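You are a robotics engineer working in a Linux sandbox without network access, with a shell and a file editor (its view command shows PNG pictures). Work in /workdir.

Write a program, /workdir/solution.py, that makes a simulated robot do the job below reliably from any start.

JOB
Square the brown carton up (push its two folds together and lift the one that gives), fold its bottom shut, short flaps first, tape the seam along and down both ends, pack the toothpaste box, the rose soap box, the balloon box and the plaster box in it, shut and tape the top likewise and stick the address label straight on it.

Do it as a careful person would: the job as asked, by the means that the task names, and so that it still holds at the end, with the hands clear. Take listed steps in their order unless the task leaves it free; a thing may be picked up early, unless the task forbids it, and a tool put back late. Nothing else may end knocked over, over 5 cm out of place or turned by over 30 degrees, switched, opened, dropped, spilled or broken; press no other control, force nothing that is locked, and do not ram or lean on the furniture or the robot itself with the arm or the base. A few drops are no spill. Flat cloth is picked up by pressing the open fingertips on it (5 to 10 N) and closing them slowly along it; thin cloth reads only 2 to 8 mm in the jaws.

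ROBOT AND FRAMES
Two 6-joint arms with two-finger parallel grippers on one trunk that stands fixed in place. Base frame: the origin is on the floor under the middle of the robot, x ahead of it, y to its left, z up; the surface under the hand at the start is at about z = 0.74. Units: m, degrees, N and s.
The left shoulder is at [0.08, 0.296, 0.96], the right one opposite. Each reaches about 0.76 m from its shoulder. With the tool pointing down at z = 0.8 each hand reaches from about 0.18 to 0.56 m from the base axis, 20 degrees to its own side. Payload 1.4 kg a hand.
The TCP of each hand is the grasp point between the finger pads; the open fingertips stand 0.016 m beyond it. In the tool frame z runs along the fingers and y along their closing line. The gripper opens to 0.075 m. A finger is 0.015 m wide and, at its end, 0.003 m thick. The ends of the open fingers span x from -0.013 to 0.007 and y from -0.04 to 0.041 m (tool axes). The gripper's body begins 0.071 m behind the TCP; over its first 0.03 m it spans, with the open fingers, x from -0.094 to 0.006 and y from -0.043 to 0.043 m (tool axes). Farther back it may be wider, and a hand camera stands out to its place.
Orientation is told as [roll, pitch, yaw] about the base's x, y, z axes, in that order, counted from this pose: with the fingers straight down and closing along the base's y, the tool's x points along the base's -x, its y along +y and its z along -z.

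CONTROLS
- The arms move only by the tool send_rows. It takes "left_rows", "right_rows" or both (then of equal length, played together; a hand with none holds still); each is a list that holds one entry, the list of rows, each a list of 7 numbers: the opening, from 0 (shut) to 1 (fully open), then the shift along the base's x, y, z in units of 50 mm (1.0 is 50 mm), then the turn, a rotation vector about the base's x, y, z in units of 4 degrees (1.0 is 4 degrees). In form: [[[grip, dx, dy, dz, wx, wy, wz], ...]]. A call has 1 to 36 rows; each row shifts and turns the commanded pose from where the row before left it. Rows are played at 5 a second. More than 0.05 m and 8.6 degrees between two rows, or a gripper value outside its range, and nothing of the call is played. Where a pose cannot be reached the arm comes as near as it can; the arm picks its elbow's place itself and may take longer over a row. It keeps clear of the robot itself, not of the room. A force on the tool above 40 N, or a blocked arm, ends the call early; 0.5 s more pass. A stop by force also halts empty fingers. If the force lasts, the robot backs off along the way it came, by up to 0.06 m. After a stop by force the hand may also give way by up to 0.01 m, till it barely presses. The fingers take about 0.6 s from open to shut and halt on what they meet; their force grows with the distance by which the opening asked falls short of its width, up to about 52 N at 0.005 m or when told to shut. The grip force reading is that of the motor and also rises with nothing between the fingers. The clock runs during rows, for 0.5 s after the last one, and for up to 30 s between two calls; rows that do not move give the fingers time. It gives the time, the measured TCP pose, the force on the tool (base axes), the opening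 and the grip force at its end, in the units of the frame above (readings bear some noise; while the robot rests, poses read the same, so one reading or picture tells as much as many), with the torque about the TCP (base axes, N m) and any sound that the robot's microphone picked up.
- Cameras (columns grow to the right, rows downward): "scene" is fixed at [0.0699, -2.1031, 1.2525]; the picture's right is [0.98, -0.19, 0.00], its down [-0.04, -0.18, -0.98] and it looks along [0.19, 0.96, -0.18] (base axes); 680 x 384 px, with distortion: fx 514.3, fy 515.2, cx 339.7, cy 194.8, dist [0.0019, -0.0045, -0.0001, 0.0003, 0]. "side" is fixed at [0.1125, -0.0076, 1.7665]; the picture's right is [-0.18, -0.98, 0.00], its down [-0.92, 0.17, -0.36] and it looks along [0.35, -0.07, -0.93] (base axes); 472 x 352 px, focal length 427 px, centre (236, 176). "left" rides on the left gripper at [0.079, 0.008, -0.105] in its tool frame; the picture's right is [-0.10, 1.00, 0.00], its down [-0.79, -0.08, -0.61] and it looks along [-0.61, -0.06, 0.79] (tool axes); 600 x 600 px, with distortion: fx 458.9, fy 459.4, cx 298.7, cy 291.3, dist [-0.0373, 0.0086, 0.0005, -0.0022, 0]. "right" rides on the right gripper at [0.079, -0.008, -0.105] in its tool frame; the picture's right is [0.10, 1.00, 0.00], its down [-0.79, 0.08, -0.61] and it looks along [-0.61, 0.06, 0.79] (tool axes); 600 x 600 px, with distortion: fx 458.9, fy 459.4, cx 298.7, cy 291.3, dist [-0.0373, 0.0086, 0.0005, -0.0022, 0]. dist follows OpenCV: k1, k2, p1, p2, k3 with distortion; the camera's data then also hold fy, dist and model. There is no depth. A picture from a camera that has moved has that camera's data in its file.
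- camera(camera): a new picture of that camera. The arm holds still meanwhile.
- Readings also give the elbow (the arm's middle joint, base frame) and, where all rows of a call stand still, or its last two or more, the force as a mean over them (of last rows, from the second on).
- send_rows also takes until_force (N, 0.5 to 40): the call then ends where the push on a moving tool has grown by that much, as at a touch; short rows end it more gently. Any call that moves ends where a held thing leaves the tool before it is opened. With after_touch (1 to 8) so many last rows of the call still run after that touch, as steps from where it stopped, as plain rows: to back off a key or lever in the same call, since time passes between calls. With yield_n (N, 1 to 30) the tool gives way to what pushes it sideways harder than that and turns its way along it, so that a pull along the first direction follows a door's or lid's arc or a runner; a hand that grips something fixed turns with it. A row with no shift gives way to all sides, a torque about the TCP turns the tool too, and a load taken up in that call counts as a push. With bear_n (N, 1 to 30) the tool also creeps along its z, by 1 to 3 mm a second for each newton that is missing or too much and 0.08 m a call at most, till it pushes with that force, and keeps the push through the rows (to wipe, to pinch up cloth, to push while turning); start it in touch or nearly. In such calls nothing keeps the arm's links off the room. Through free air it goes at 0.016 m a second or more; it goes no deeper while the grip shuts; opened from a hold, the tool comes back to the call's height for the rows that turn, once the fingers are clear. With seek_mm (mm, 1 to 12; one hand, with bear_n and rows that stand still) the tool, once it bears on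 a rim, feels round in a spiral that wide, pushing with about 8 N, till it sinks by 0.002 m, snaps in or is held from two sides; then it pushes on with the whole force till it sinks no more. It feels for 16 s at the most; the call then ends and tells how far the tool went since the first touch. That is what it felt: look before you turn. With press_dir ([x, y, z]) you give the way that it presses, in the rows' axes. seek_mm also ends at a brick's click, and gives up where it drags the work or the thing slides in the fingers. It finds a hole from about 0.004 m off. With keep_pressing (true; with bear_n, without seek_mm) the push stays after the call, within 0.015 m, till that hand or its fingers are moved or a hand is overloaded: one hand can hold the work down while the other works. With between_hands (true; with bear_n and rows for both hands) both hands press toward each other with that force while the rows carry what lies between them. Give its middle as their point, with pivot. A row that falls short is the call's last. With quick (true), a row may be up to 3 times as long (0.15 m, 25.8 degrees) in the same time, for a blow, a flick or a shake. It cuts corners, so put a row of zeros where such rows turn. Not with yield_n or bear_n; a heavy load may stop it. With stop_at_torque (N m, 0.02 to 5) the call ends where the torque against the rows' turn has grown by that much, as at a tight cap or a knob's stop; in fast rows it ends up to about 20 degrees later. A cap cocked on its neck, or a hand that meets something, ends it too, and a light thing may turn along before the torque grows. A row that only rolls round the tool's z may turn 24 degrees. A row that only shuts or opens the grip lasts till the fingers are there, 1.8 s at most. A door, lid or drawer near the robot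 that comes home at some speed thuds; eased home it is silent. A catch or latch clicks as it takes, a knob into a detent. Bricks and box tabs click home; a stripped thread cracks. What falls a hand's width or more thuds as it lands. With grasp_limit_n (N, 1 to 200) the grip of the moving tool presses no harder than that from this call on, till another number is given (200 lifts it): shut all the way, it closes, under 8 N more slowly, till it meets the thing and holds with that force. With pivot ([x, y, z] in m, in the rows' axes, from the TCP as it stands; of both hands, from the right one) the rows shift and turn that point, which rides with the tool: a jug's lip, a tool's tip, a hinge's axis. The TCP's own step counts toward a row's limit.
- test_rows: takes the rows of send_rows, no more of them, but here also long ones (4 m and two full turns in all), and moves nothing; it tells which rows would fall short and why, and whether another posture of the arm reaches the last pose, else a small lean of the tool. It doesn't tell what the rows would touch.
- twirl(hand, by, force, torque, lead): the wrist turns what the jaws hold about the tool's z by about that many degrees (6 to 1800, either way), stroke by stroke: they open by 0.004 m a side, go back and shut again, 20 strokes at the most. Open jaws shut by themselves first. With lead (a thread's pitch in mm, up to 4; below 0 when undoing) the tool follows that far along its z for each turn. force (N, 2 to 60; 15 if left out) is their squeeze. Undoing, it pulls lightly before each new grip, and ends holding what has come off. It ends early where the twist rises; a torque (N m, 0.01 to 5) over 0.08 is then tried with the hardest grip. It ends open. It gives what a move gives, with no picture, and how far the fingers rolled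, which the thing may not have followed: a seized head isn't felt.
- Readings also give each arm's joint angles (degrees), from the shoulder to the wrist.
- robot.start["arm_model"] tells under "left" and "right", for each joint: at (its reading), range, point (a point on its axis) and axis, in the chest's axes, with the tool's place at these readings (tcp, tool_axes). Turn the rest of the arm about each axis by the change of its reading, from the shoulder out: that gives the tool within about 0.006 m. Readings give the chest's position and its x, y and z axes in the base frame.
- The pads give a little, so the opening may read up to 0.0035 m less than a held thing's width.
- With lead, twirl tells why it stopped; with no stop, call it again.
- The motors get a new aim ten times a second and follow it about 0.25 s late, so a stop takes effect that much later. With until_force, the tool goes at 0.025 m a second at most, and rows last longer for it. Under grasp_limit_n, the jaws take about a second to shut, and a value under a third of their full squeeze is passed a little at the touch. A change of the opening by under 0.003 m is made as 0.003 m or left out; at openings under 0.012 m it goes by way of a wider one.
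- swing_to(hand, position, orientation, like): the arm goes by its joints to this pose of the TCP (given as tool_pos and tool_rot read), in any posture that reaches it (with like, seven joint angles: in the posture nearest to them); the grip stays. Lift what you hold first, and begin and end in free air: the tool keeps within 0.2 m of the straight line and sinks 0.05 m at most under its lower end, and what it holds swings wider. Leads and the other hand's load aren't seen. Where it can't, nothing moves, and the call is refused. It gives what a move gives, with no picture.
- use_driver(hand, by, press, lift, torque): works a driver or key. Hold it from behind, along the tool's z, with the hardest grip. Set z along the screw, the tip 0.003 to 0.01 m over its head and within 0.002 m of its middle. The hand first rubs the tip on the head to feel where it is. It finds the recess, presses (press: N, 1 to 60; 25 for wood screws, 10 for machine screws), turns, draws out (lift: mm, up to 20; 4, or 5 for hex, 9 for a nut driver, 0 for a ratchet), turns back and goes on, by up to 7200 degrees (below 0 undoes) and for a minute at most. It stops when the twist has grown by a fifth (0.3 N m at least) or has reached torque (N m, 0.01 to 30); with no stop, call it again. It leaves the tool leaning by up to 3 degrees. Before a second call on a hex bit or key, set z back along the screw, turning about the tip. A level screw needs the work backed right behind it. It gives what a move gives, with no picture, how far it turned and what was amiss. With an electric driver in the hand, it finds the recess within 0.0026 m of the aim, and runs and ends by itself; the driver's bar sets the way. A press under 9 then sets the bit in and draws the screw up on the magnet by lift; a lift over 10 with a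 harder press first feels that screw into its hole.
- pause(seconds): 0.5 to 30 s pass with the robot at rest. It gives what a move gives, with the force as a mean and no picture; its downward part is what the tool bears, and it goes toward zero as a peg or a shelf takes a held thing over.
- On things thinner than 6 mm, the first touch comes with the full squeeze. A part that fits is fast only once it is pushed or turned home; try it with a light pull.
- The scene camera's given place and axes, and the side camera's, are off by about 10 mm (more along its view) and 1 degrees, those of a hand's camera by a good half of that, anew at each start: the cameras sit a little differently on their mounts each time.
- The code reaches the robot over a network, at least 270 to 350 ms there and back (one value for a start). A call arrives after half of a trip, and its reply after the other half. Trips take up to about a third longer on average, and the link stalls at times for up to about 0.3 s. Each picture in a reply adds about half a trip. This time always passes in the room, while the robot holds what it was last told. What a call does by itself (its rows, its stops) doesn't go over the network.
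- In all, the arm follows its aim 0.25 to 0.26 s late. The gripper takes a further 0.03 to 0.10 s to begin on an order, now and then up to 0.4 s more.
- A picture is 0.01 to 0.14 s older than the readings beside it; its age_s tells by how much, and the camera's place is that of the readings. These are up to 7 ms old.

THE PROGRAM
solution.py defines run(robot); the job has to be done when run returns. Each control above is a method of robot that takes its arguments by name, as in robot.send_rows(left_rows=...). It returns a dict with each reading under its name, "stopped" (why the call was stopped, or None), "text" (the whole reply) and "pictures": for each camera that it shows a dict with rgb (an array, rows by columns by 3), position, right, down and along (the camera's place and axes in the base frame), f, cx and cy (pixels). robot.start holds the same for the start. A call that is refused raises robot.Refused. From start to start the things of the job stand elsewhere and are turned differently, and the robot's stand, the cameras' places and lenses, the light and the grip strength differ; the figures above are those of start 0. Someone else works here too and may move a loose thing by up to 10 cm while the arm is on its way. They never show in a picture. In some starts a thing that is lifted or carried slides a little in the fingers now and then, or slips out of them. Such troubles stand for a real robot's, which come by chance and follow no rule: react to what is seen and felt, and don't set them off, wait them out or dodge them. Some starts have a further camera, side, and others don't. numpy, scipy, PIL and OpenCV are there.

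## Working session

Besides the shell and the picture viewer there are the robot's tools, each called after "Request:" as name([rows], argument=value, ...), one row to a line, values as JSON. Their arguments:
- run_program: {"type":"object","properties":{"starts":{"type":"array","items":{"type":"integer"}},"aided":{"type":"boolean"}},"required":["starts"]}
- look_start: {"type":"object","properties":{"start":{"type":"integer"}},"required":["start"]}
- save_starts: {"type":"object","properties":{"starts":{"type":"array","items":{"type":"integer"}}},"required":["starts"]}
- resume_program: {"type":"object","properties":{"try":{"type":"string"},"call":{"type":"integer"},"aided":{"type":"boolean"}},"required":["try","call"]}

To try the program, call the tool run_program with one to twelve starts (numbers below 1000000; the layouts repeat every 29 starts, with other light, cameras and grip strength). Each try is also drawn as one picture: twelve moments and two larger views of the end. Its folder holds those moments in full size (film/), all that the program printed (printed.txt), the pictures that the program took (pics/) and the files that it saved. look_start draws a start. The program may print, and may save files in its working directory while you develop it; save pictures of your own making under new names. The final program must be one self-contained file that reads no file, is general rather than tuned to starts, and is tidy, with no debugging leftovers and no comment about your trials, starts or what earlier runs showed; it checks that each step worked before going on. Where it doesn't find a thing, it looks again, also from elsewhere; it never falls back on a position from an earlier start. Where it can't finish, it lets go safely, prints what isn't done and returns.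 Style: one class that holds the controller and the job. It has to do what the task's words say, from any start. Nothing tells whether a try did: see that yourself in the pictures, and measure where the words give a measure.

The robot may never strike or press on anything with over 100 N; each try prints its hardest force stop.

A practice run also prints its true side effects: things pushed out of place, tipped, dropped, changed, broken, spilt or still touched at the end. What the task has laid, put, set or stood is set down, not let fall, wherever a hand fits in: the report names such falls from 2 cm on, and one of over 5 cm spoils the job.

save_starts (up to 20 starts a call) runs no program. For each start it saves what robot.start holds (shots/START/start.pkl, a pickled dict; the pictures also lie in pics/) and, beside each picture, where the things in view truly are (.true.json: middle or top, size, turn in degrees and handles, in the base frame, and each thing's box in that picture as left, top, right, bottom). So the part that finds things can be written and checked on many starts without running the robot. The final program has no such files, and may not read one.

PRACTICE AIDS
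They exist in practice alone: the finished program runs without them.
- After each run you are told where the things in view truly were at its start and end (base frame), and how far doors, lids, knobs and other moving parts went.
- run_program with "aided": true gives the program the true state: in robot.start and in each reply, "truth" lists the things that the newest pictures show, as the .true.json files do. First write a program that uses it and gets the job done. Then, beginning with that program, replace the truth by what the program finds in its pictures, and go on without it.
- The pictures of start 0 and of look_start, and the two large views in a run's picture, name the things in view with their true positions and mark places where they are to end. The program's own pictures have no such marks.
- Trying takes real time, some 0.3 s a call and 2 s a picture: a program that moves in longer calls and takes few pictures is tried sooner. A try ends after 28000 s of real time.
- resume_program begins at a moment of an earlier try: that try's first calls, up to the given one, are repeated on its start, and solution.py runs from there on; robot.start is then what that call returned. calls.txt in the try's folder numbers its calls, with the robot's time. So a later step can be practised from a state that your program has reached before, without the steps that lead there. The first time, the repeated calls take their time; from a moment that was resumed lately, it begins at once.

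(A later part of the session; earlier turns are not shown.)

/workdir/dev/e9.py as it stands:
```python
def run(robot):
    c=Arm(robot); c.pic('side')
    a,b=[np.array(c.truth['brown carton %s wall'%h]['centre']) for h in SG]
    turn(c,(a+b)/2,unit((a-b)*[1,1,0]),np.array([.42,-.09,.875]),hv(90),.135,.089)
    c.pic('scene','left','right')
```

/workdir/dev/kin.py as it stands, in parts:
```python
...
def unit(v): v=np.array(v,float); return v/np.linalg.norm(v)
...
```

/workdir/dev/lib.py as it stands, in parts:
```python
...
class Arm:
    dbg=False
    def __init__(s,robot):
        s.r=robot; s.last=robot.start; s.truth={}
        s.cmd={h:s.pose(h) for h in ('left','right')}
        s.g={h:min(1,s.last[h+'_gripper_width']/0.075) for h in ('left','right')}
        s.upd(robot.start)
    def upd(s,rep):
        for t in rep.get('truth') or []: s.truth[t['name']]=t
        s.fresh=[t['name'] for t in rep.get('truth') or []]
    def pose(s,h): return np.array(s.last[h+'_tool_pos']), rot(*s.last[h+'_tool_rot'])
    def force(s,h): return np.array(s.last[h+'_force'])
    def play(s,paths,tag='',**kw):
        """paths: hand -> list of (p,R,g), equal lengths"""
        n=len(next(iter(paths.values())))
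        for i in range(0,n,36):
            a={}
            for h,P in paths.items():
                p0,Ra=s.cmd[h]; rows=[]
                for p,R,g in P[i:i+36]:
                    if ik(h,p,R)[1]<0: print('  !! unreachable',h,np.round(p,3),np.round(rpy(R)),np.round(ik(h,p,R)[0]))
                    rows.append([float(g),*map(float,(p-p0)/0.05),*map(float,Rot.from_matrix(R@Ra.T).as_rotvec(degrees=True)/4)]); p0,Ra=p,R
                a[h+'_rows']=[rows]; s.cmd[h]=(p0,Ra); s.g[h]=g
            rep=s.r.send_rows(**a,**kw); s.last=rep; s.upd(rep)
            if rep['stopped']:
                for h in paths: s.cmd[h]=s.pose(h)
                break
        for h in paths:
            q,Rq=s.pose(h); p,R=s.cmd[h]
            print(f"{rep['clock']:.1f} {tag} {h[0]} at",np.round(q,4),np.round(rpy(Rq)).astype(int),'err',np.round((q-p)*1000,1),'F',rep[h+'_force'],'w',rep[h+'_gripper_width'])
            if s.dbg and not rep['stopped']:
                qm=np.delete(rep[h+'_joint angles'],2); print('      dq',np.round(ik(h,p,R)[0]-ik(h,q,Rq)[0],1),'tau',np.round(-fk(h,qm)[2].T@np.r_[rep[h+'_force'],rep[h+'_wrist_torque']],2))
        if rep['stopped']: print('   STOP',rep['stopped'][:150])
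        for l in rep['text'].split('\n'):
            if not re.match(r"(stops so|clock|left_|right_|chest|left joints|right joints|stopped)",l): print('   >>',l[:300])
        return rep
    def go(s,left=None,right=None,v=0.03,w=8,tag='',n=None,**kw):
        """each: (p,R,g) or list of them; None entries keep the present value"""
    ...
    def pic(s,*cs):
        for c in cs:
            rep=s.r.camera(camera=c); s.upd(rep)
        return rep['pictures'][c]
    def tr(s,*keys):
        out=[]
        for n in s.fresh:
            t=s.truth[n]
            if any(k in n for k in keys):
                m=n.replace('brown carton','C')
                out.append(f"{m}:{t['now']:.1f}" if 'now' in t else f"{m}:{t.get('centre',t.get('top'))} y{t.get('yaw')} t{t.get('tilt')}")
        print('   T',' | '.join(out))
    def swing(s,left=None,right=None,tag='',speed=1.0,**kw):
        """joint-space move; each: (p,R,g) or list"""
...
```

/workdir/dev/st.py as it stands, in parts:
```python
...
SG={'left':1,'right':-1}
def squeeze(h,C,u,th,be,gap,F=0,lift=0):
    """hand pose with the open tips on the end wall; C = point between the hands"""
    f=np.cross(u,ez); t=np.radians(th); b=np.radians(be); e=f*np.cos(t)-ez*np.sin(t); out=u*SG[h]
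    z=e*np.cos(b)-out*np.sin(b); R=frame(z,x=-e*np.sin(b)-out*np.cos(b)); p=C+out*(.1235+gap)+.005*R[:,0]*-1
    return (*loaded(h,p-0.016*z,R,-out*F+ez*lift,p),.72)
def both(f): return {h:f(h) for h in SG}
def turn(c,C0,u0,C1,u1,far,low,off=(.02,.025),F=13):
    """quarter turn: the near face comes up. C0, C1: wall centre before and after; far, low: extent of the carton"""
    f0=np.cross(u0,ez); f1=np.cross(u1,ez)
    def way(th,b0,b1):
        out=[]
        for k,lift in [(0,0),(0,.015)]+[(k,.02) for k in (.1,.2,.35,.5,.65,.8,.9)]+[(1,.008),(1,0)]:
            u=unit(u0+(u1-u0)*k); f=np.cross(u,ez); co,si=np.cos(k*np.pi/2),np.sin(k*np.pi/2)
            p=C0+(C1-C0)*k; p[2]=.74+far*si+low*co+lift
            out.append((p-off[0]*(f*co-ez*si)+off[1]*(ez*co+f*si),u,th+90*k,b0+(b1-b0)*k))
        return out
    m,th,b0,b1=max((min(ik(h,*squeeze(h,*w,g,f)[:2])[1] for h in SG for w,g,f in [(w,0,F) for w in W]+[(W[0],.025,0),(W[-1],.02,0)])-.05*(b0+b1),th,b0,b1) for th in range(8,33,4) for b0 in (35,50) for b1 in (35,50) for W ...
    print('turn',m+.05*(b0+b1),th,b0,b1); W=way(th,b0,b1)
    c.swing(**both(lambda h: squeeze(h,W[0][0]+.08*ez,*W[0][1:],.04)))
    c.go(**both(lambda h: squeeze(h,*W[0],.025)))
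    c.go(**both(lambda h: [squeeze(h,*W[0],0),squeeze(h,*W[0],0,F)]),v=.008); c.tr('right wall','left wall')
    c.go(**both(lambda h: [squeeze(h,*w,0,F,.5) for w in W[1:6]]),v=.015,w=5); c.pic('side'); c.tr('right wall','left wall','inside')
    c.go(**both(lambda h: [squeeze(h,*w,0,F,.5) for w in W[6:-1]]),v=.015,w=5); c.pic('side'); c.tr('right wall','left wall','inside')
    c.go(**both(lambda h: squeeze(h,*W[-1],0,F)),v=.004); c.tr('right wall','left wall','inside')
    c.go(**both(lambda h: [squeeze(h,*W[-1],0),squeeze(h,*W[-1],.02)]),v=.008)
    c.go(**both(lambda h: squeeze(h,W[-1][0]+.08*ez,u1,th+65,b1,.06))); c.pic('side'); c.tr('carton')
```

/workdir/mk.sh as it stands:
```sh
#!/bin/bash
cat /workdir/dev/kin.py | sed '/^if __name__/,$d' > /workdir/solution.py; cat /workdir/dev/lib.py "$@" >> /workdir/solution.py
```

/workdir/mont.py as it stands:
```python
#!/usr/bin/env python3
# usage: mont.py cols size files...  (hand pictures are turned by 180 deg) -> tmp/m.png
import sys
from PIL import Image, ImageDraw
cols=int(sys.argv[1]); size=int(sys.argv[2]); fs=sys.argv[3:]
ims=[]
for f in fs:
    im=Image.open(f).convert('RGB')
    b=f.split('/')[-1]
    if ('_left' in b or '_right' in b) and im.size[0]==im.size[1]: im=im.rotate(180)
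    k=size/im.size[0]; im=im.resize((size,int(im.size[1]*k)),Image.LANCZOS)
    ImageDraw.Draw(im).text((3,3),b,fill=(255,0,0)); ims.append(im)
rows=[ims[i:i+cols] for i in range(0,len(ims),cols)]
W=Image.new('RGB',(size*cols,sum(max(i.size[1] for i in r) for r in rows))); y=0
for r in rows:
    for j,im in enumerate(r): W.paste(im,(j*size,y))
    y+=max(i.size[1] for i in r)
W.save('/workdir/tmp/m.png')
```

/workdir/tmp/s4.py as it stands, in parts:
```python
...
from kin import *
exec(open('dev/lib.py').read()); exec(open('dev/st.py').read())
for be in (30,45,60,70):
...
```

View /workdir/runs/017_start3/film.png

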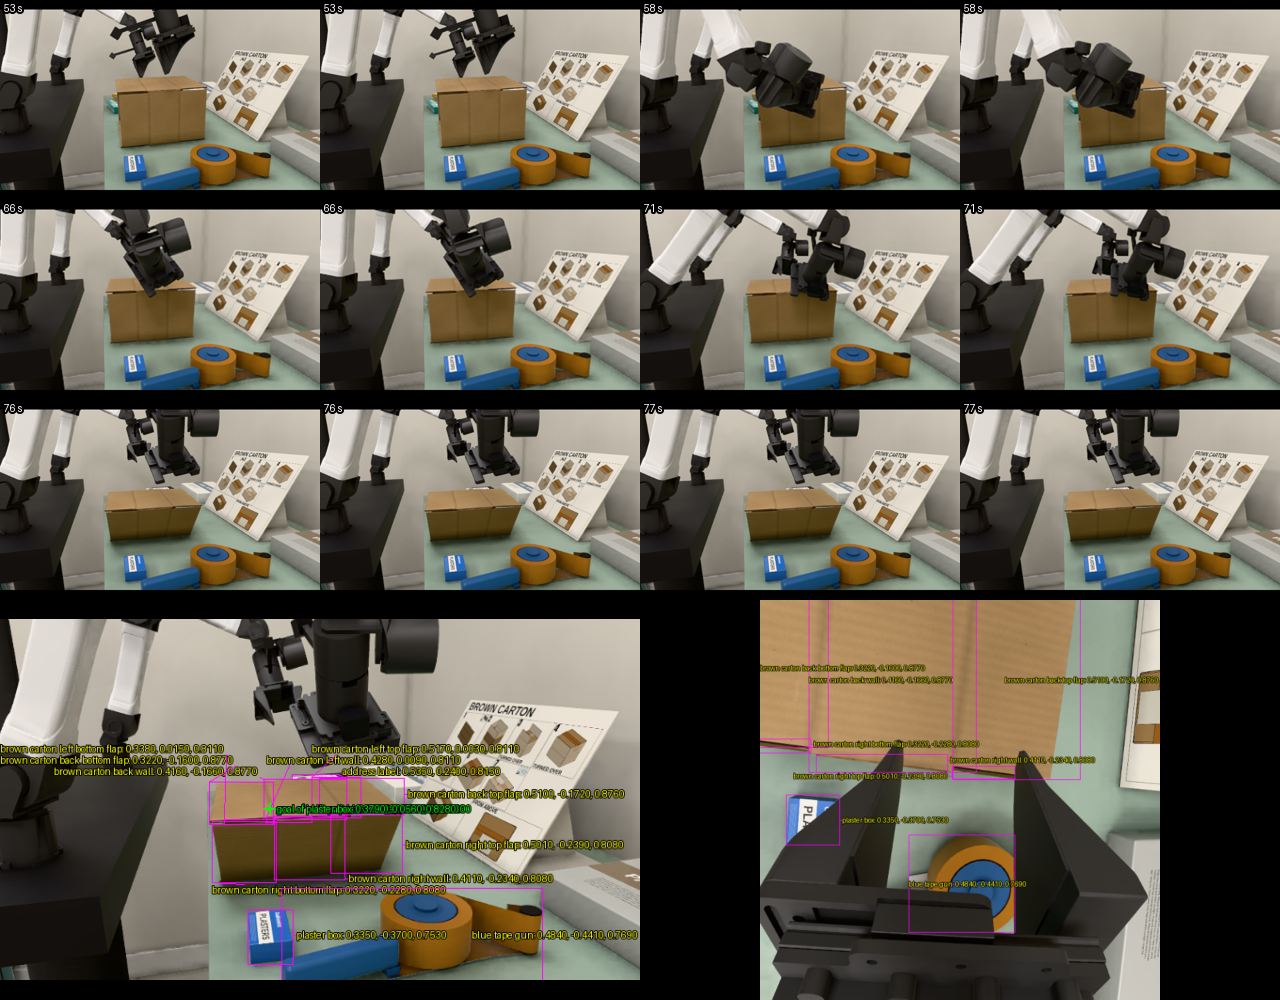

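```bash
cd /workdir && python3 - <<'E'
s=open('dev/st.py').read()
s=s.replace("""    c.go(**both(lambda h: [squeeze(h,*w,0,F,.5) for w in W[1:6]]),v=.015,w=5); c.pic('side'); c.tr('right wall','left wall','inside')
""","""    for w in W[1:6]:
        c.go(**both(lambda h: squeeze(h,*w,0,F,.5)),v=.008,w=3); c.pic('right','left','side'); print([c.truth['brown carton %s wall'%h]['centre'] for h in SG]); c.tr('right wall')
    return
""")
open('tmp/st.py','w').write(s)
E
sed -i "s/    c.pic('scene','left','right')//" dev/e9.py; ./mk.sh tmp/st.py dev/e9.py
```

```text
(no output)
```

Request:
resume_program(try="015_start3", call=30, aided=true)

```text
start 3: the program ran to its end; ended at 78 s after 24 calls; force stops 0; side effects: none; picture: runs/018_start3/film.png
truly, at the start (base frame, m): toothpaste box middle [0.31, 0.191, 0.756], turned 104.0 degrees; brown carton inside top [0.405, -0.005, 0.828], turned -90.0 degrees; rose soap box middle [0.419, 0.245, 0.755], turned 168.0 degrees; balloon box middle [0.351, 0.367, 0.758], turned 138.0 degrees; plaster box middle [0.335, -0.37, 0.753], turned -93.0 degrees; address label middle [0.535, 0.24, 0.815], turned -90.0 degrees; blue tape gun middle [0.484, -0.441, 0.769], turned 10.0 degrees; brown carton right bottom flap middle [0.36, -0.21, 0.745], turned to -0.0 degrees (shut 90.0, open 0.0); brown carton back bottom flap middle [0.356, -0.175, 0.752], turned to 0.0 degrees (shut 90.0, open 0.0); brown carton right wall middle [0.45, -0.21, 0.745], turned to 2.0 degrees (shut 90.0, open 0.0); brown carton back wall middle [0.45, -0.175, 0.752], turned to 178.0 degrees (shut 90.0, open 0.0); brown carton right top flap middle [0.54, -0.21, 0.745], turned to -0.0 degrees (shut 90.0, open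 0.0); brown carton back top flap middle [0.544, -0.175, 0.752], turned to 0.0 degrees (shut 90.0, open 0.0)
truly, at the end (base frame, m): brown carton middle [0.432, -0.073, 0.742], turned -93.0 degrees; toothpaste box middle [0.31, 0.191, 0.756], turned 104.0 degrees; rose soap box middle [0.419, 0.245, 0.755], turned 168.0 degrees; plaster box middle [0.335, -0.37, 0.753], turned -93.0 degrees; address label middle [0.535, 0.24, 0.815], turned -90.0 degrees; brown carton back wall middle [0.431, -0.102, 0.913], turned to 99.9 degrees (shut 90.0, open 0.0); brown carton right wall middle [0.426, -0.21, 0.827], turned to 80.1 degrees (shut 90.0, open 0.0); brown carton left wall middle [0.438, 0.034, 0.828], turned to 80.1 degrees (shut 90.0, open 0.0); brown carton back bottom flap middle [0.337, -0.098, 0.913], turned to 0.2 degrees (shut 90.0, open 0.0); brown carton left bottom flap middle [0.348, 0.038, 0.828], turned to 0.0 degrees (shut 90.0, open 0.0); brown carton back top flap middle [0.525, -0.107, 0.913], turned to 0.2 degrees (shut 90.0, open 0.0); brown carton right bottom flap middle [0.336, -0.205, 0.827], turned to 0.0 degrees (shut 90.0, open 0.0); brown carton right top flap middle [0.515, -0.214, 0.827], turned to -0.0 degrees (shut 90.0, open 0.0); brown carton left top flap middle [0.527, 0.029, 0.828], turned to 0.0 degrees (shut 90.0, open 0.0); brown carton front bottom flap middle [0.339, -0.069, 0.742], turned to 0.5 degrees (shut 90.0, open 0.0); brown carton front top flap middle [0.526, -0.078, 0.742], turned to 0.6 degrees (shut 90.0, open 0.0)
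truly, parts that move: brown carton right bottom flap turns from 90 (shut) to 0 (open) degrees: -0 at the start, -0 to -0 on the way, 0 at the end; brown carton back bottom flap turns from 90 (shut) to 0 (open) degrees: 0 at the start, 0 to 0.2 on the way, 0.2 at the end; brown carton right wall turns from 90 (shut) to 0 (open) degrees: 2 at the start, 2 to 89.9 on the way, 80.1 at the end; brown carton back wall turns from 90 (shut) to 0 (open) degrees: 178 at the start, 90.1 to 178 on the way, 99.9 at the end; brown carton right top flap turns from 90 (shut) to 0 (open) degrees: -0 at the start, -0 to -0 on the way, -0 at the end; brown carton back top flap turns from 90 (shut) to 0 (open) degrees: 0 at the start, 0 to 0.2 on the way, 0.2 at the end; brown carton left wall turns from 90 (shut) to 0 (open) degrees: 88.2 at the start, 64.7 to 89.9 on the way, 80.1 at the end; brown carton left bottom flap turns from 90 (shut) to 0 (open) degrees: 0.1 at the start, 0 to 0.1 on the way, 0 at the end
turn 3.2188343977028495 16 50 35
58.5  l at [0.4297 0.0661 0.9357] [-79  12  40] err [ 1.5  1.5 -0.1] F [0.6, -0.7, 0.0] w 0.0537
58.5  r at [ 0.4197 -0.2934  0.9362] [ 80  12 -43] err [ 0.3 -0.1  0.4] F [1.4, -1.4, 0.1] w 0.0546
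59.9  l at [0.4282 0.0487 0.8581] [-79  12  40] err [ 0.4 -0.9  2.3] F [-0.5, 1.0, 1.0] w 0.0537
59.9  r at [ 0.4171 -0.2767  0.8585] [ 80  12 -43] err [-2.7  1.6  2.7] F [-1.1, -0.4, 1.5] w 0.0546
62.1  l at [0.4216 0.0213 0.8594] [-80  11  38] err [12.   8.7 -2.1] F [1.4, 10.1, -0.7] w 0.0537
62.1  r at [ 0.4158 -0.2504  0.8577] [ 81  12 -41] err [10.1 -9.3 -3.3] F [1.1, -8.8, 1.5] w 0.0543
   T C left wall:89.7 | C right wall:89.7
63.6  l at [0.4215 0.0215 0.8728] [-79  12  38] err [11.8  9.  -5.4] F [0.9, 10.1, -2.5] w 0.0537
63.6  r at [ 0.4162 -0.2502  0.8708] [ 80  12 -41] err [10.7 -9.2 -5.9] F [-1.0, -10.3, -0.6] w 0.0543
[[0.451, 0.008, 0.842], [0.446, -0.235, 0.842]]
   T C right wall:89.6
66.7  l at [0.4211 0.0228 0.9026] [-73  18  41] err [10.2  9.1 -7.4] F [0.4, 11.4, -3.0] w 0.0537
66.7  r at [ 0.4181 -0.2484  0.9014] [ 74  19 -44] err [ 10.2 -10.6  -6.9] F [-1.0, -10.4, -1.7] w 0.0543
[[0.446, 0.01, 0.867], [0.442, -0.234, 0.865]]
   T C right wall:89.9
69.8  l at [0.4128 0.0159 0.9315] [-68  25  40] err [-0.4  1.  -1.8] F [-0.2, 1.9, -0.4] w 0.0537
69.8  r at [ 0.4148 -0.2385  0.9267] [ 68  27 -45] err [ 3.8 -4.  -4.4] F [1.1, -1.7, -1.3] w 0.0546
[[0.433, 0.01, 0.828], [0.448, -0.219, 0.911]]
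   T C right wall:64.7
73.2  l at [0.4165 0.0162 0.9603] [-56  34  47] err [-1.8 -0.4 -0. ] F [0.0, 0.2, -0.9] w 0.0537
73.2  r at [ 0.4174 -0.2325  0.9571] [ 56  36 -51] err [ 0.5 -3.2 -0.5] F [-0.4, 0.1, -0.4] w 0.0546
[[0.438, 0.034, 0.828], [0.426, -0.21, 0.827]]
   T C right wall:80.1
76.5  l at [0.4236 0.019  0.9767] [-42  40  57] err [-1.4  0.7  0.3] F [-3.3, -0.3, -0.4] w 0.0537
76.5  r at [ 0.4244 -0.2252  0.9734] [ 41  42 -62] err [ 0.5 -1.2 -0.2] F [-0.7, 0.9, -0.9] w 0.0546
[[0.438, 0.034, 0.828], [0.426, -0.21, 0.827]]
   T C right wall:80.1
```

```bash
cd /workdir && ls runs/018_start3/pics/*.png | tr '\n' ' '; ./mont.py 3 600 $(ls runs/018_start3/pics/*_{left,right,side}.png | sort | grep -v 000_ | sed -n 2,10p)
```

```text
runs/018_start3/pics/041_side.png runs/018_start3/pics/042_side.png runs/018_start3/pics/049_right.png runs/018_start3/pics/050_left.png runs/018_start3/pics/051_side.png runs/018_start3/pics/053_right.png runs/018_start3/pics/054_left.png runs/018_start3/pics/055_side.png runs/018_start3/pics/058_right.png runs/018_start3/pics/059_left.png runs/018_start3/pics/060_side.png runs/018_start3/pics/062_right.png runs/018_start3/pics/063_left.png runs/018_start3/pics/064_side.png runs/018_start3/pics/067_right.png runs/018_start3/pics/068_left.png runs/018_start3/pics/069_side.png 
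```

View /workdir/tmp/m.png

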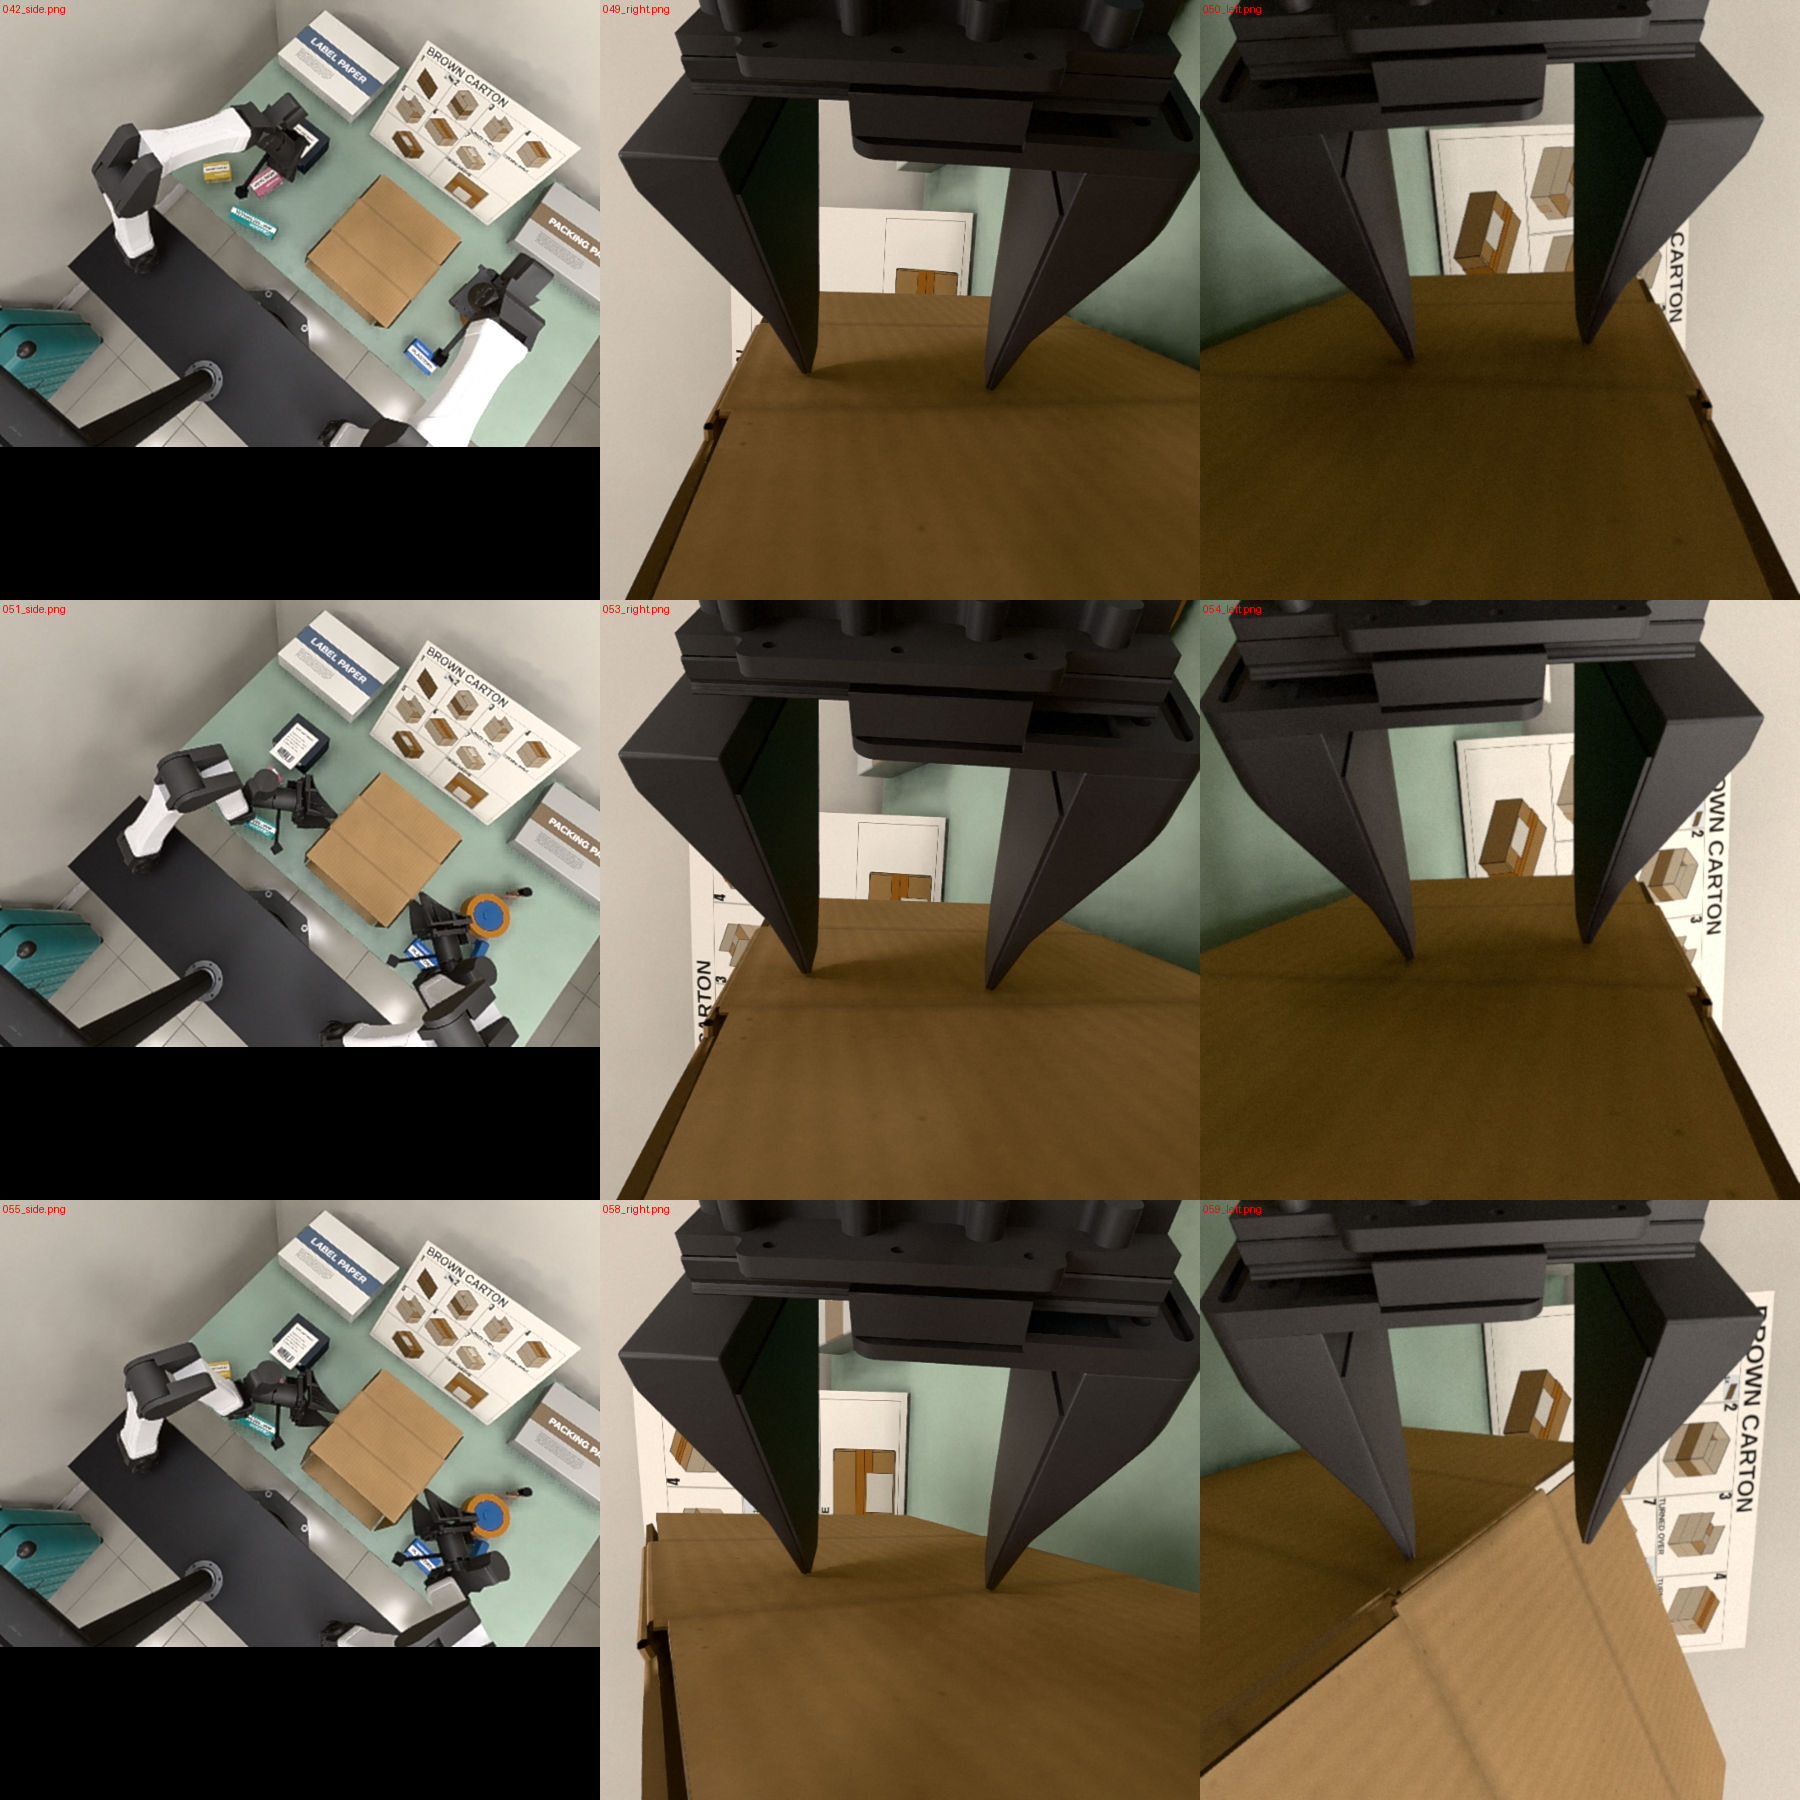

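```bash
cd /workdir && python3 - <<'E'
s=open('dev/st.py').read()
s=s.replace("""    c.go(**both(lambda h: [squeeze(h,*w,0,F,.5) for w in W[1:6]]),v=.015,w=5); c.pic('side'); c.tr('right wall','left wall','inside')
""","""    for w in [(W[0][0]+z*ez,*W[0][1:]) for z in (.03,.06,.09,.12,.04)]+[tuple(a+(b-a)*k for a,b in zip(W[2],W[3])) for k in (0,.25,.5,.75,1)]+W[4:6]:
        c.go(**both(lambda h: squeeze(h,*w,0,F,.5)),v=.008,w=3); c.pic('side'); print([c.truth['brown carton %s wall'%h]['centre'] for h in SG],c.truth['brown carton right wall']['now'],c.truth['brown carton right wall']['axis'])
    return
""")
open('tmp/st.py','w').write(s)
E
./mk.sh tmp/st.py dev/e9.py
```

```text
(no output)
```

Request:
resume_program(try="015_start3", call=30, aided=true)

```text
start 3: the program ran to its end; ended at 88 s after 28 calls; force stops 0; side effects: none; picture: runs/019_start3/film.png
truly, at the start (base frame, m): toothpaste box middle [0.31, 0.191, 0.756], turned 104.0 degrees; brown carton inside top [0.405, -0.005, 0.828], turned -90.0 degrees; rose soap box middle [0.419, 0.245, 0.755], turned 168.0 degrees; balloon box middle [0.351, 0.367, 0.758], turned 138.0 degrees; plaster box middle [0.335, -0.37, 0.753], turned -93.0 degrees; address label middle [0.535, 0.24, 0.815], turned -90.0 degrees; blue tape gun middle [0.484, -0.441, 0.769], turned 10.0 degrees; brown carton right bottom flap middle [0.36, -0.21, 0.745], turned to -0.0 degrees (shut 90.0, open 0.0); brown carton back bottom flap middle [0.356, -0.175, 0.752], turned to 0.0 degrees (shut 90.0, open 0.0); brown carton right wall middle [0.45, -0.21, 0.745], turned to 2.0 degrees (shut 90.0, open 0.0); brown carton back wall middle [0.45, -0.175, 0.752], turned to 178.0 degrees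 (shut 90.0, open 0.0); brown carton right top flap middle [0.54, -0.21, 0.745], turned to -0.0 degrees (shut 90.0, open 0.0); brown carton back top flap middle [0.544, -0.175, 0.752], turned to 0.0 degrees (shut 90.0, open 0.0)
truly, at the end (base frame, m): brown carton middle [0.432, -0.07, 0.742], turned -92.0 degrees; toothpaste box middle [0.31, 0.191, 0.756], turned 104.0 degrees; rose soap box middle [0.419, 0.245, 0.755], turned 168.0 degrees; plaster box middle [0.335, -0.37, 0.753], turned -93.0 degrees; address label middle [0.535, 0.24, 0.815], turned -90.0 degrees; brown carton back wall middle [0.431, -0.103, 0.912], turned to 101.1 degrees (shut 90.0, open 0.0); brown carton right wall middle [0.427, -0.208, 0.827], turned to 78.9 degrees (shut 90.0, open 0.0); brown carton left wall middle [0.437, 0.035, 0.827], turned to 78.9 degrees (shut 90.0, open 0.0); brown carton back bottom flap middle [0.337, -0.099, 0.912], turned to 0.1 degrees (shut 90.0, open 0.0); brown carton left bottom flap middle [0.347, 0.039, 0.827], turned to 0.0 degrees (shut 90.0, open 0.0); brown carton right bottom flap middle [0.337, -0.205, 0.827], turned to 0.0 degrees (shut 90.0, open 0.0); brown carton back top flap middle [0.525, -0.107, 0.912], turned to 0.1 degrees (shut 90.0, open 0.0); brown carton right top flap middle [0.517, -0.212, 0.827], turned to -0.0 degrees (shut 90.0, open 0.0); brown carton left top flap middle [0.527, 0.031, 0.827], turned to 0.0 degrees (shut 90.0, open 0.0); brown carton front bottom flap middle [0.339, -0.066, 0.742], turned to 0.6 degrees (shut 90.0, open 0.0); brown carton front top flap middle [0.526, -0.074, 0.742], turned to 0.7 degrees (shut 90.0, open 0.0)
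truly, parts that move: brown carton right bottom flap turns from 90 (shut) to 0 (open) degrees: -0 at the start, -0 to -0 on the way, 0 at the end; brown carton back bottom flap turns from 90 (shut) to 0 (open) degrees: 0 at the start, 0 to 0.1 on the way, 0.1 at the end; brown carton right wall turns from 90 (shut) to 0 (open) degrees: 2 at the start, 2 to 89.7 on the way, 78.9 at the end; brown carton back wall turns from 90 (shut) to 0 (open) degrees: 178 at the start, 90.3 to 178 on the way, 101.1 at the end; brown carton right top flap turns from 90 (shut) to 0 (open) degrees: -0 at the start, -0 to -0 on the way, -0 at the end; brown carton back top flap turns from 90 (shut) to 0 (open) degrees: 0 at the start, 0 to 0.1 on the way, 0.1 at the end; brown carton left wall turns from 90 (shut) to 0 (open) degrees: 88.2 at the start, 63.8 to 89.7 on the way, 78.9 at the end; brown carton left bottom flap turns from 90 (shut) to 0 (open) degrees: 0.1 at the start, 0 to 0.1 on the way, 0 at the end
, [0.445, -0.236, 0.916]] 88.9 [-1.0, 0.02, 0.0]
70.3  l at [0.4201 0.0217 0.9754] [-79  12  38] err [10.8  9.1 -7.6] F [0.0, 10.3, -2.2] w 0.0537
70.3  r at [ 0.4153 -0.2505  0.9771] [ 80  12 -41] err [ 9.4 -9.4 -4.8] F [-0.4, -10.5, -1.8] w 0.0543
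[[0.449, 0.008, 0.944], [0.444, -0.236, 0.947]] 88.9 [-1.0, 0.02, 0.01]
73.9  l at [0.4192 0.0207 0.8951] [-79  12  38] err [ 9.6  8.2 -8.1] F [-0.4, 11.5, 1.1] w 0.0537
73.9  r at [ 0.4178 -0.2511  0.8958] [ 80  12 -41] err [ 12.2 -10.1  -5.9] F [-1.1, -9.8, 0.2] w 0.0543
[[0.449, 0.008, 0.864], [0.447, -0.236, 0.866]] 88.9 [-1.0, 0.01, 0.01]
76.2  l at [0.4206 0.023  0.8997] [-73  18  41] err [  9.7   9.3 -10.3] F [-0.1, 9.5, -2.7] w 0.0537
76.2  r at [ 0.4183 -0.248   0.9012] [ 74  19 -44] err [ 10.4 -10.2  -7.1] F [-0.5, -9.9, -1.2] w 0.0543
[[0.445, 0.01, 0.864], [0.443, -0.234, 0.864]] 89.2 [-0.99, 0.01, 0.16]
77.7  l at [0.4209 0.0226 0.9064] [-72  19  41] err [ 9.5  8.6 -9.4] F [1.1, 8.3, -2.1] w 0.0537
77.7  r at [ 0.4184 -0.2473  0.907 ] [ 72  20 -44] err [  9.8 -10.3  -7. ] F [0.5, -10.1, 0.0] w 0.0546
[[0.447, 0.008, 0.846], [0.442, -0.234, 0.869]] 84.6 [-0.98, 0.04, 0.18]
79.3  l at [0.4136 0.0162 0.919 ] [-71  22  39] err [ 1.6  1.9 -2.7] F [0.0, 1.8, 1.2] w 0.0537
79.3  r at [ 0.4145 -0.2412  0.914 ] [ 72  23 -43] err [ 5.1 -5.  -5.7] F [2.1, -1.0, -0.9] w 0.0546
[[0.434, 0.009, 0.828], [0.451, -0.221, 0.908]] 66.3 [-1.0, -0.08, 0.0]
80.8  l at [0.4121 0.016  0.9262] [-70  23  39] err [-0.5  1.4 -1.3] F [0.2, 0.7, -2.0] w 0.0537
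80.8  r at [ 0.4131 -0.2369  0.9227] [ 70  26 -43] err [ 2.9 -1.6 -2.7] F [-0.7, -0.7, -0.6] w 0.0546
[[0.433, 0.009, 0.828], [0.447, -0.218, 0.916]] 63.8 [-1.0, -0.06, 0.0]
82.3  l at [0.4118 0.0167 0.9321] [-68  25  40] err [-1.4  1.8 -1.2] F [0.6, 0.9, -0.3] w 0.0537
82.3  r at [ 0.4138 -0.2365  0.9294] [ 69  27 -44] err [ 2.8 -2.  -1.7] F [0.8, -2.2, -0.9] w 0.0543
[[0.433, 0.009, 0.828], [0.444, -0.218, 0.916]] 63.8 [-1.0, -0.05, 0.0]
84.6  l at [0.4165 0.0164 0.9603] [-57  33  47] err [-1.8 -0.2 -0. ] F [-0.3, -0.3, -0.7] w 0.0537
84.6  r at [ 0.4177 -0.2315  0.9562] [ 56  36 -51] err [ 0.8 -2.2 -1.4] F [-0.8, 0.4, -1.0] w 0.0546
[[0.437, 0.035, 0.827], [0.427, -0.208, 0.827]] 78.9 [-1.0, 0.04, 0.0]
87.0  l at [0.4228 0.0178 0.976 ] [-41  40  57] err [-2.2 -0.5 -0.4] F [0.0, -0.6, -0.7] w 0.0537
87.0  r at [ 0.4243 -0.2249  0.974 ] [ 40  42 -62] err [ 0.4 -0.9  0.4] F [-0.1, -0.4, -0.1] w 0.0546
[[0.437, 0.035, 0.827], [0.427, -0.208, 0.827]] 78.9 [-1.0, 0.04, 0.0]
```

```bash
cd /workdir && cat > dev/e10.py <<'E'
def run(robot):
    c=Arm(robot); c.quiet=True
    for b0,b1,F,th in ((50,50,13,18),(58,58,13,18),(40,40,13,18),(30,30,10,20),(50,35,7,18)):
        c.pic('side'); a,b=[np.array(c.truth['brown carton %s wall'%h]['centre']) for h in SG]
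        C0=(a+b)/2; u=unit((a-b)*[1,1,0]); f=np.cross(u,ez); C1=np.array([.45,-.1,C0[2]])
        def w(k,lift):
            co,si=np.cos(k*np.pi/2),np.sin(k*np.pi/2); p=C0+(C1-C0)*min(1,k*4); p[2]=.74+.135*si+.089*co+lift
            return p-.005*(f*co-ez*si)+.02*(ez*co+f*si),u,th+90*k,b0+(b1-b0)*k
        c.swing(**both(lambda h: squeeze(h,*w(0,.08),.04))); c.go(**both(lambda h: squeeze(h,*w(0,0),.025)))
        c.go(**both(lambda h: [squeeze(h,*w(0,0),0),squeeze(h,*w(0,0),0,F)]),v=.008); out=[]
        for k in (0,.1,.2,.35,.5,.25,0):
            c.go(**both(lambda h: squeeze(h,*w(k,.02),0,F,.5)),v=.012,w=4); c.pic('side')
            out.append((k,[round(c.truth['brown carton %s wall'%h]['centre'][2]-(.76+.135*np.sin(k*np.pi/2)+.089*np.cos(k*np.pi/2)),3) for h in SG],round(c.force('left')[1])))
            if abs(c.force('left')[1])<3: break
        else: c.go(**both(lambda h: squeeze(h,*w(0,0),0,F)),v=.008)
        print(b0,b1,F,str(out).replace('np.float64',''))
        c.go(**both(lambda h: [squeeze(h,*w(k,.02 if k else 0),.03),squeeze(h,*w(0,.08),.04)]))
E
python3 - <<'E'
s=open('dev/lib.py').read()
s=s.replace("    dbg=False\n","    dbg=False; quiet=False\n").replace("        for h in paths:\n            q,Rq=s.pose(h)","        for h in paths:\n            if s.quiet: break\n            q,Rq=s.pose(h)")
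open('dev/lib.py','w').write(s)
E
./mk.sh dev/st.py dev/e10.py
```

```text
(no output)
```

Request:
resume_program(try="015_start3", call=30, aided=true)

```text
start 3: the program ran to its end; ended at 120 s after 53 calls; force stops 0; side effects: none; picture: runs/020_start3/film.png
truly, at the start (base frame, m): toothpaste box middle [0.31, 0.191, 0.756], turned 104.0 degrees; brown carton inside top [0.405, -0.005, 0.828], turned -90.0 degrees; rose soap box middle [0.419, 0.245, 0.755], turned 168.0 degrees; balloon box middle [0.351, 0.367, 0.758], turned 138.0 degrees; plaster box middle [0.335, -0.37, 0.753], turned -93.0 degrees; address label middle [0.535, 0.24, 0.815], turned -90.0 degrees; blue tape gun middle [0.484, -0.441, 0.769], turned 10.0 degrees; brown carton right bottom flap middle [0.36, -0.21, 0.745], turned to -0.0 degrees (shut 90.0, open 0.0); brown carton back bottom flap middle [0.356, -0.175, 0.752], turned to 0.0 degrees (shut 90.0, open 0.0); brown carton right wall middle [0.45, -0.21, 0.745], turned to 2.0 degrees (shut 90.0, open 0.0); brown carton back wall middle [0.45, -0.175, 0.752], turned to 178.0 degrees (shut 90.0, open 0.0); brown carton right top flap middle [0.54, -0.21, 0.745], turned to -0.0 degrees (shut 90.0, open 0.0); brown carton back top flap middle [0.544, -0.175, 0.752], turned to 0.0 degrees (shut 90.0, open 0.0)
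truly, at the end (base frame, m): brown carton middle [0.406, -0.043, 0.742], turned -87.0 degrees; toothpaste box middle [0.308, 0.211, 0.756], turned 99.0 degrees; rose soap box middle [0.419, 0.245, 0.755], turned 168.0 degrees; balloon box middle [0.351, 0.367, 0.758], turned 138.0 degrees; plaster box middle [0.335, -0.37, 0.753], turned -93.0 degrees; address label middle [0.535, 0.24, 0.815], turned -90.0 degrees; brown carton right wall middle [0.413, -0.177, 0.827], turned to 81.4 degrees (shut 90.0, open 0.0); brown carton right bottom flap middle [0.323, -0.181, 0.827], turned to -0.0 degrees (shut 90.0, open 0.0); brown carton left wall middle [0.401, 0.066, 0.828], turned to 81.4 degrees (shut 90.0, open 0.0); brown carton right top flap middle [0.503, -0.173, 0.827], turned to -0.0 degrees (shut 90.0, open 0.0); brown carton back wall middle [0.408, -0.068, 0.914], turned to 98.6 degrees (shut 90.0, open 0.0); brown carton left bottom flap middle [0.311, 0.062, 0.828], turned to 0.3 degrees (shut 90.0, open 0.0); brown carton back bottom flap middle [0.314, -0.073, 0.913], turned to 0.5 degrees (shut 90.0, open 0.0); brown carton left top flap middle [0.491, 0.071, 0.828], turned to 0.0 degrees (shut 90.0, open 0.0); brown carton back top flap middle [0.501, -0.063, 0.913], turned to 0.5 degrees (shut 90.0, open 0.0); label feeder middle [0.561, 0.24, 0.777], turned -90.0 degrees
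truly, parts that move: brown carton right bottom flap turns from 90 (shut) to 0 (open) degrees: -0 at the start, -0 to -0 on the way, -0 at the end; brown carton back bottom flap turns from 90 (shut) to 0 (open) degrees: 0 at the start, 0 to 0.5 on the way, 0.5 at the end; brown carton right wall turns from 90 (shut) to 0 (open) degrees: 2 at the start, 2 to 90.1 on the way, 81.4 at the end; brown carton back wall turns from 90 (shut) to 0 (open) degrees: 178 at the start, 89.9 to 178 on the way, 98.6 at the end; brown carton right top flap turns from 90 (shut) to 0 (open) degrees: -0 at the start, -0 to -0 on the way, -0 at the end; brown carton back top flap turns from 90 (shut) to 0 (open) degrees: 0 at the start, 0 to 0.5 on the way, 0.5 at the end; brown carton left wall turns from 90 (shut) to 0 (open) degrees: 88.2 at the start, 58.7 to 90.1 on the way, 81.4 at the end; brown carton left bottom flap turns from 90 (shut) to 0 (open) degrees: 0.1 at the start, 0 to 0.3 on the way, 0.3 at the end
eft [0.382 0.05  0.854] [-77.  12.  53.] [ 27.  44. 156. -96.  78.  99.]
  !! unreachable left [0.377 0.046 0.856] [-77.  12.  51.] [ 27.  44. 156. -96.  76.  99.]
  !! unreachable left [0.373 0.042 0.859] [-78.  12.  49.] [ 27.  44. 156. -97.  74.  99.]
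  !! unreachable left [0.369 0.037 0.861] [-78.  13.  48.] [ 27.  43. 156. -97.  73.  99.]
  !! unreachable left [0.369 0.037 0.872] [-78.  13.  47.] [ 27.  40. 156. -94.  73.  99.]
  !! unreachable left [0.369 0.037 0.883] [-79.  13.  47.] [ 27.  36. 157. -92.  73.  99.]
40 40 13 [(0, [(-0.02), (-0.02)], 11), (0.1, [(-0.041), (-0.028)], 8), (0.2, [(-0.059), (-0.06)], 0)]
  !! unreachable left [0.381 0.097 0.853] [-73.  10.  66.] [ 25.  39. 164. -95.  87. 100.]
  !! unreachable left [0.382 0.091 0.853] [-73.  10.  66.] [ 26.  39. 163. -94.  89. 100.]
  !! unreachable left [0.382 0.084 0.853] [-73.  10.  66.] [ 27.  38. 162. -93.  90. 100.]
  !! unreachable left [0.383 0.078 0.853] [-73.  10.  66.] [ 29.  38. 162. -93.  91. 101.]
  !! unreachable left [0.383 0.072 0.853] [-73.  10.  66.] [ 30.  38. 161. -92.  93. 101.]
  !! unreachable left [0.38  0.067 0.855] [-73.  10.  64.] [ 30.  38. 161. -92.  91. 101.]
  !! unreachable left [0.377 0.063 0.858] [-73.  11.  62.] [ 30.  38. 161. -92.  89. 101.]
  !! unreachable left [0.373 0.058 0.86 ] [-74.  11.  60.] [ 30.  38. 161. -93.  88. 101.]
  !! unreachable left [0.37  0.053 0.862] [-74.  12.  59.] [ 31.  38. 161. -93.  86. 101.]
  !! unreachable left [0.37  0.053 0.873] [-75.  12.  59.] [ 31.  34. 161. -90.  86. 101.]
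30 30 10 [(0, [(-0.02), (-0.02)], 9), (0.1, [(-0.047), (-0.027)], 1)]
  !! unreachable left [0.387 0.114 0.851] [-78.  14.  44.] [  7.  46. 154. -95.  49.  94.]
  !! unreachable left [0.387 0.108 0.851] [-78.  14.  44.] [  9.  46. 154. -95.  51.  94.]
  !! unreachable left [0.388 0.102 0.851] [-78.  14.  44.] [ 10.  46. 154. -95.  52.  95.]
  !! unreachable left [0.388 0.096 0.851] [-78.  14.  44.] [ 12.  46. 153. -95.  53.  95.]
  !! unreachable left [0.388 0.089 0.851] [-78.  14.  44.] [ 13.  46. 153. -95.  55.  96.]
  !! unreachable left [0.384 0.086 0.852] [-79.  14.  42.] [ 13.  46. 153. -95.  53.  96.]
  !! unreachable left [0.38  0.083 0.854] [-79.  14.  40.] [ 13.  46. 153. -95.  52.  96.]
  !! unreachable left [0.38  0.083 0.865] [-79.  14.  40.] [ 13.  43. 154. -93.  52.  96.]
  !! unreachable left [0.38  0.083 0.875] [-79.  14.  40.] [ 13.  39. 154. -91.  52.  96.]
50 35 7 [(0, [(-0.019), (-0.023)], 5), (0.1, [(-0.011), (-0.042)], 2)]
```

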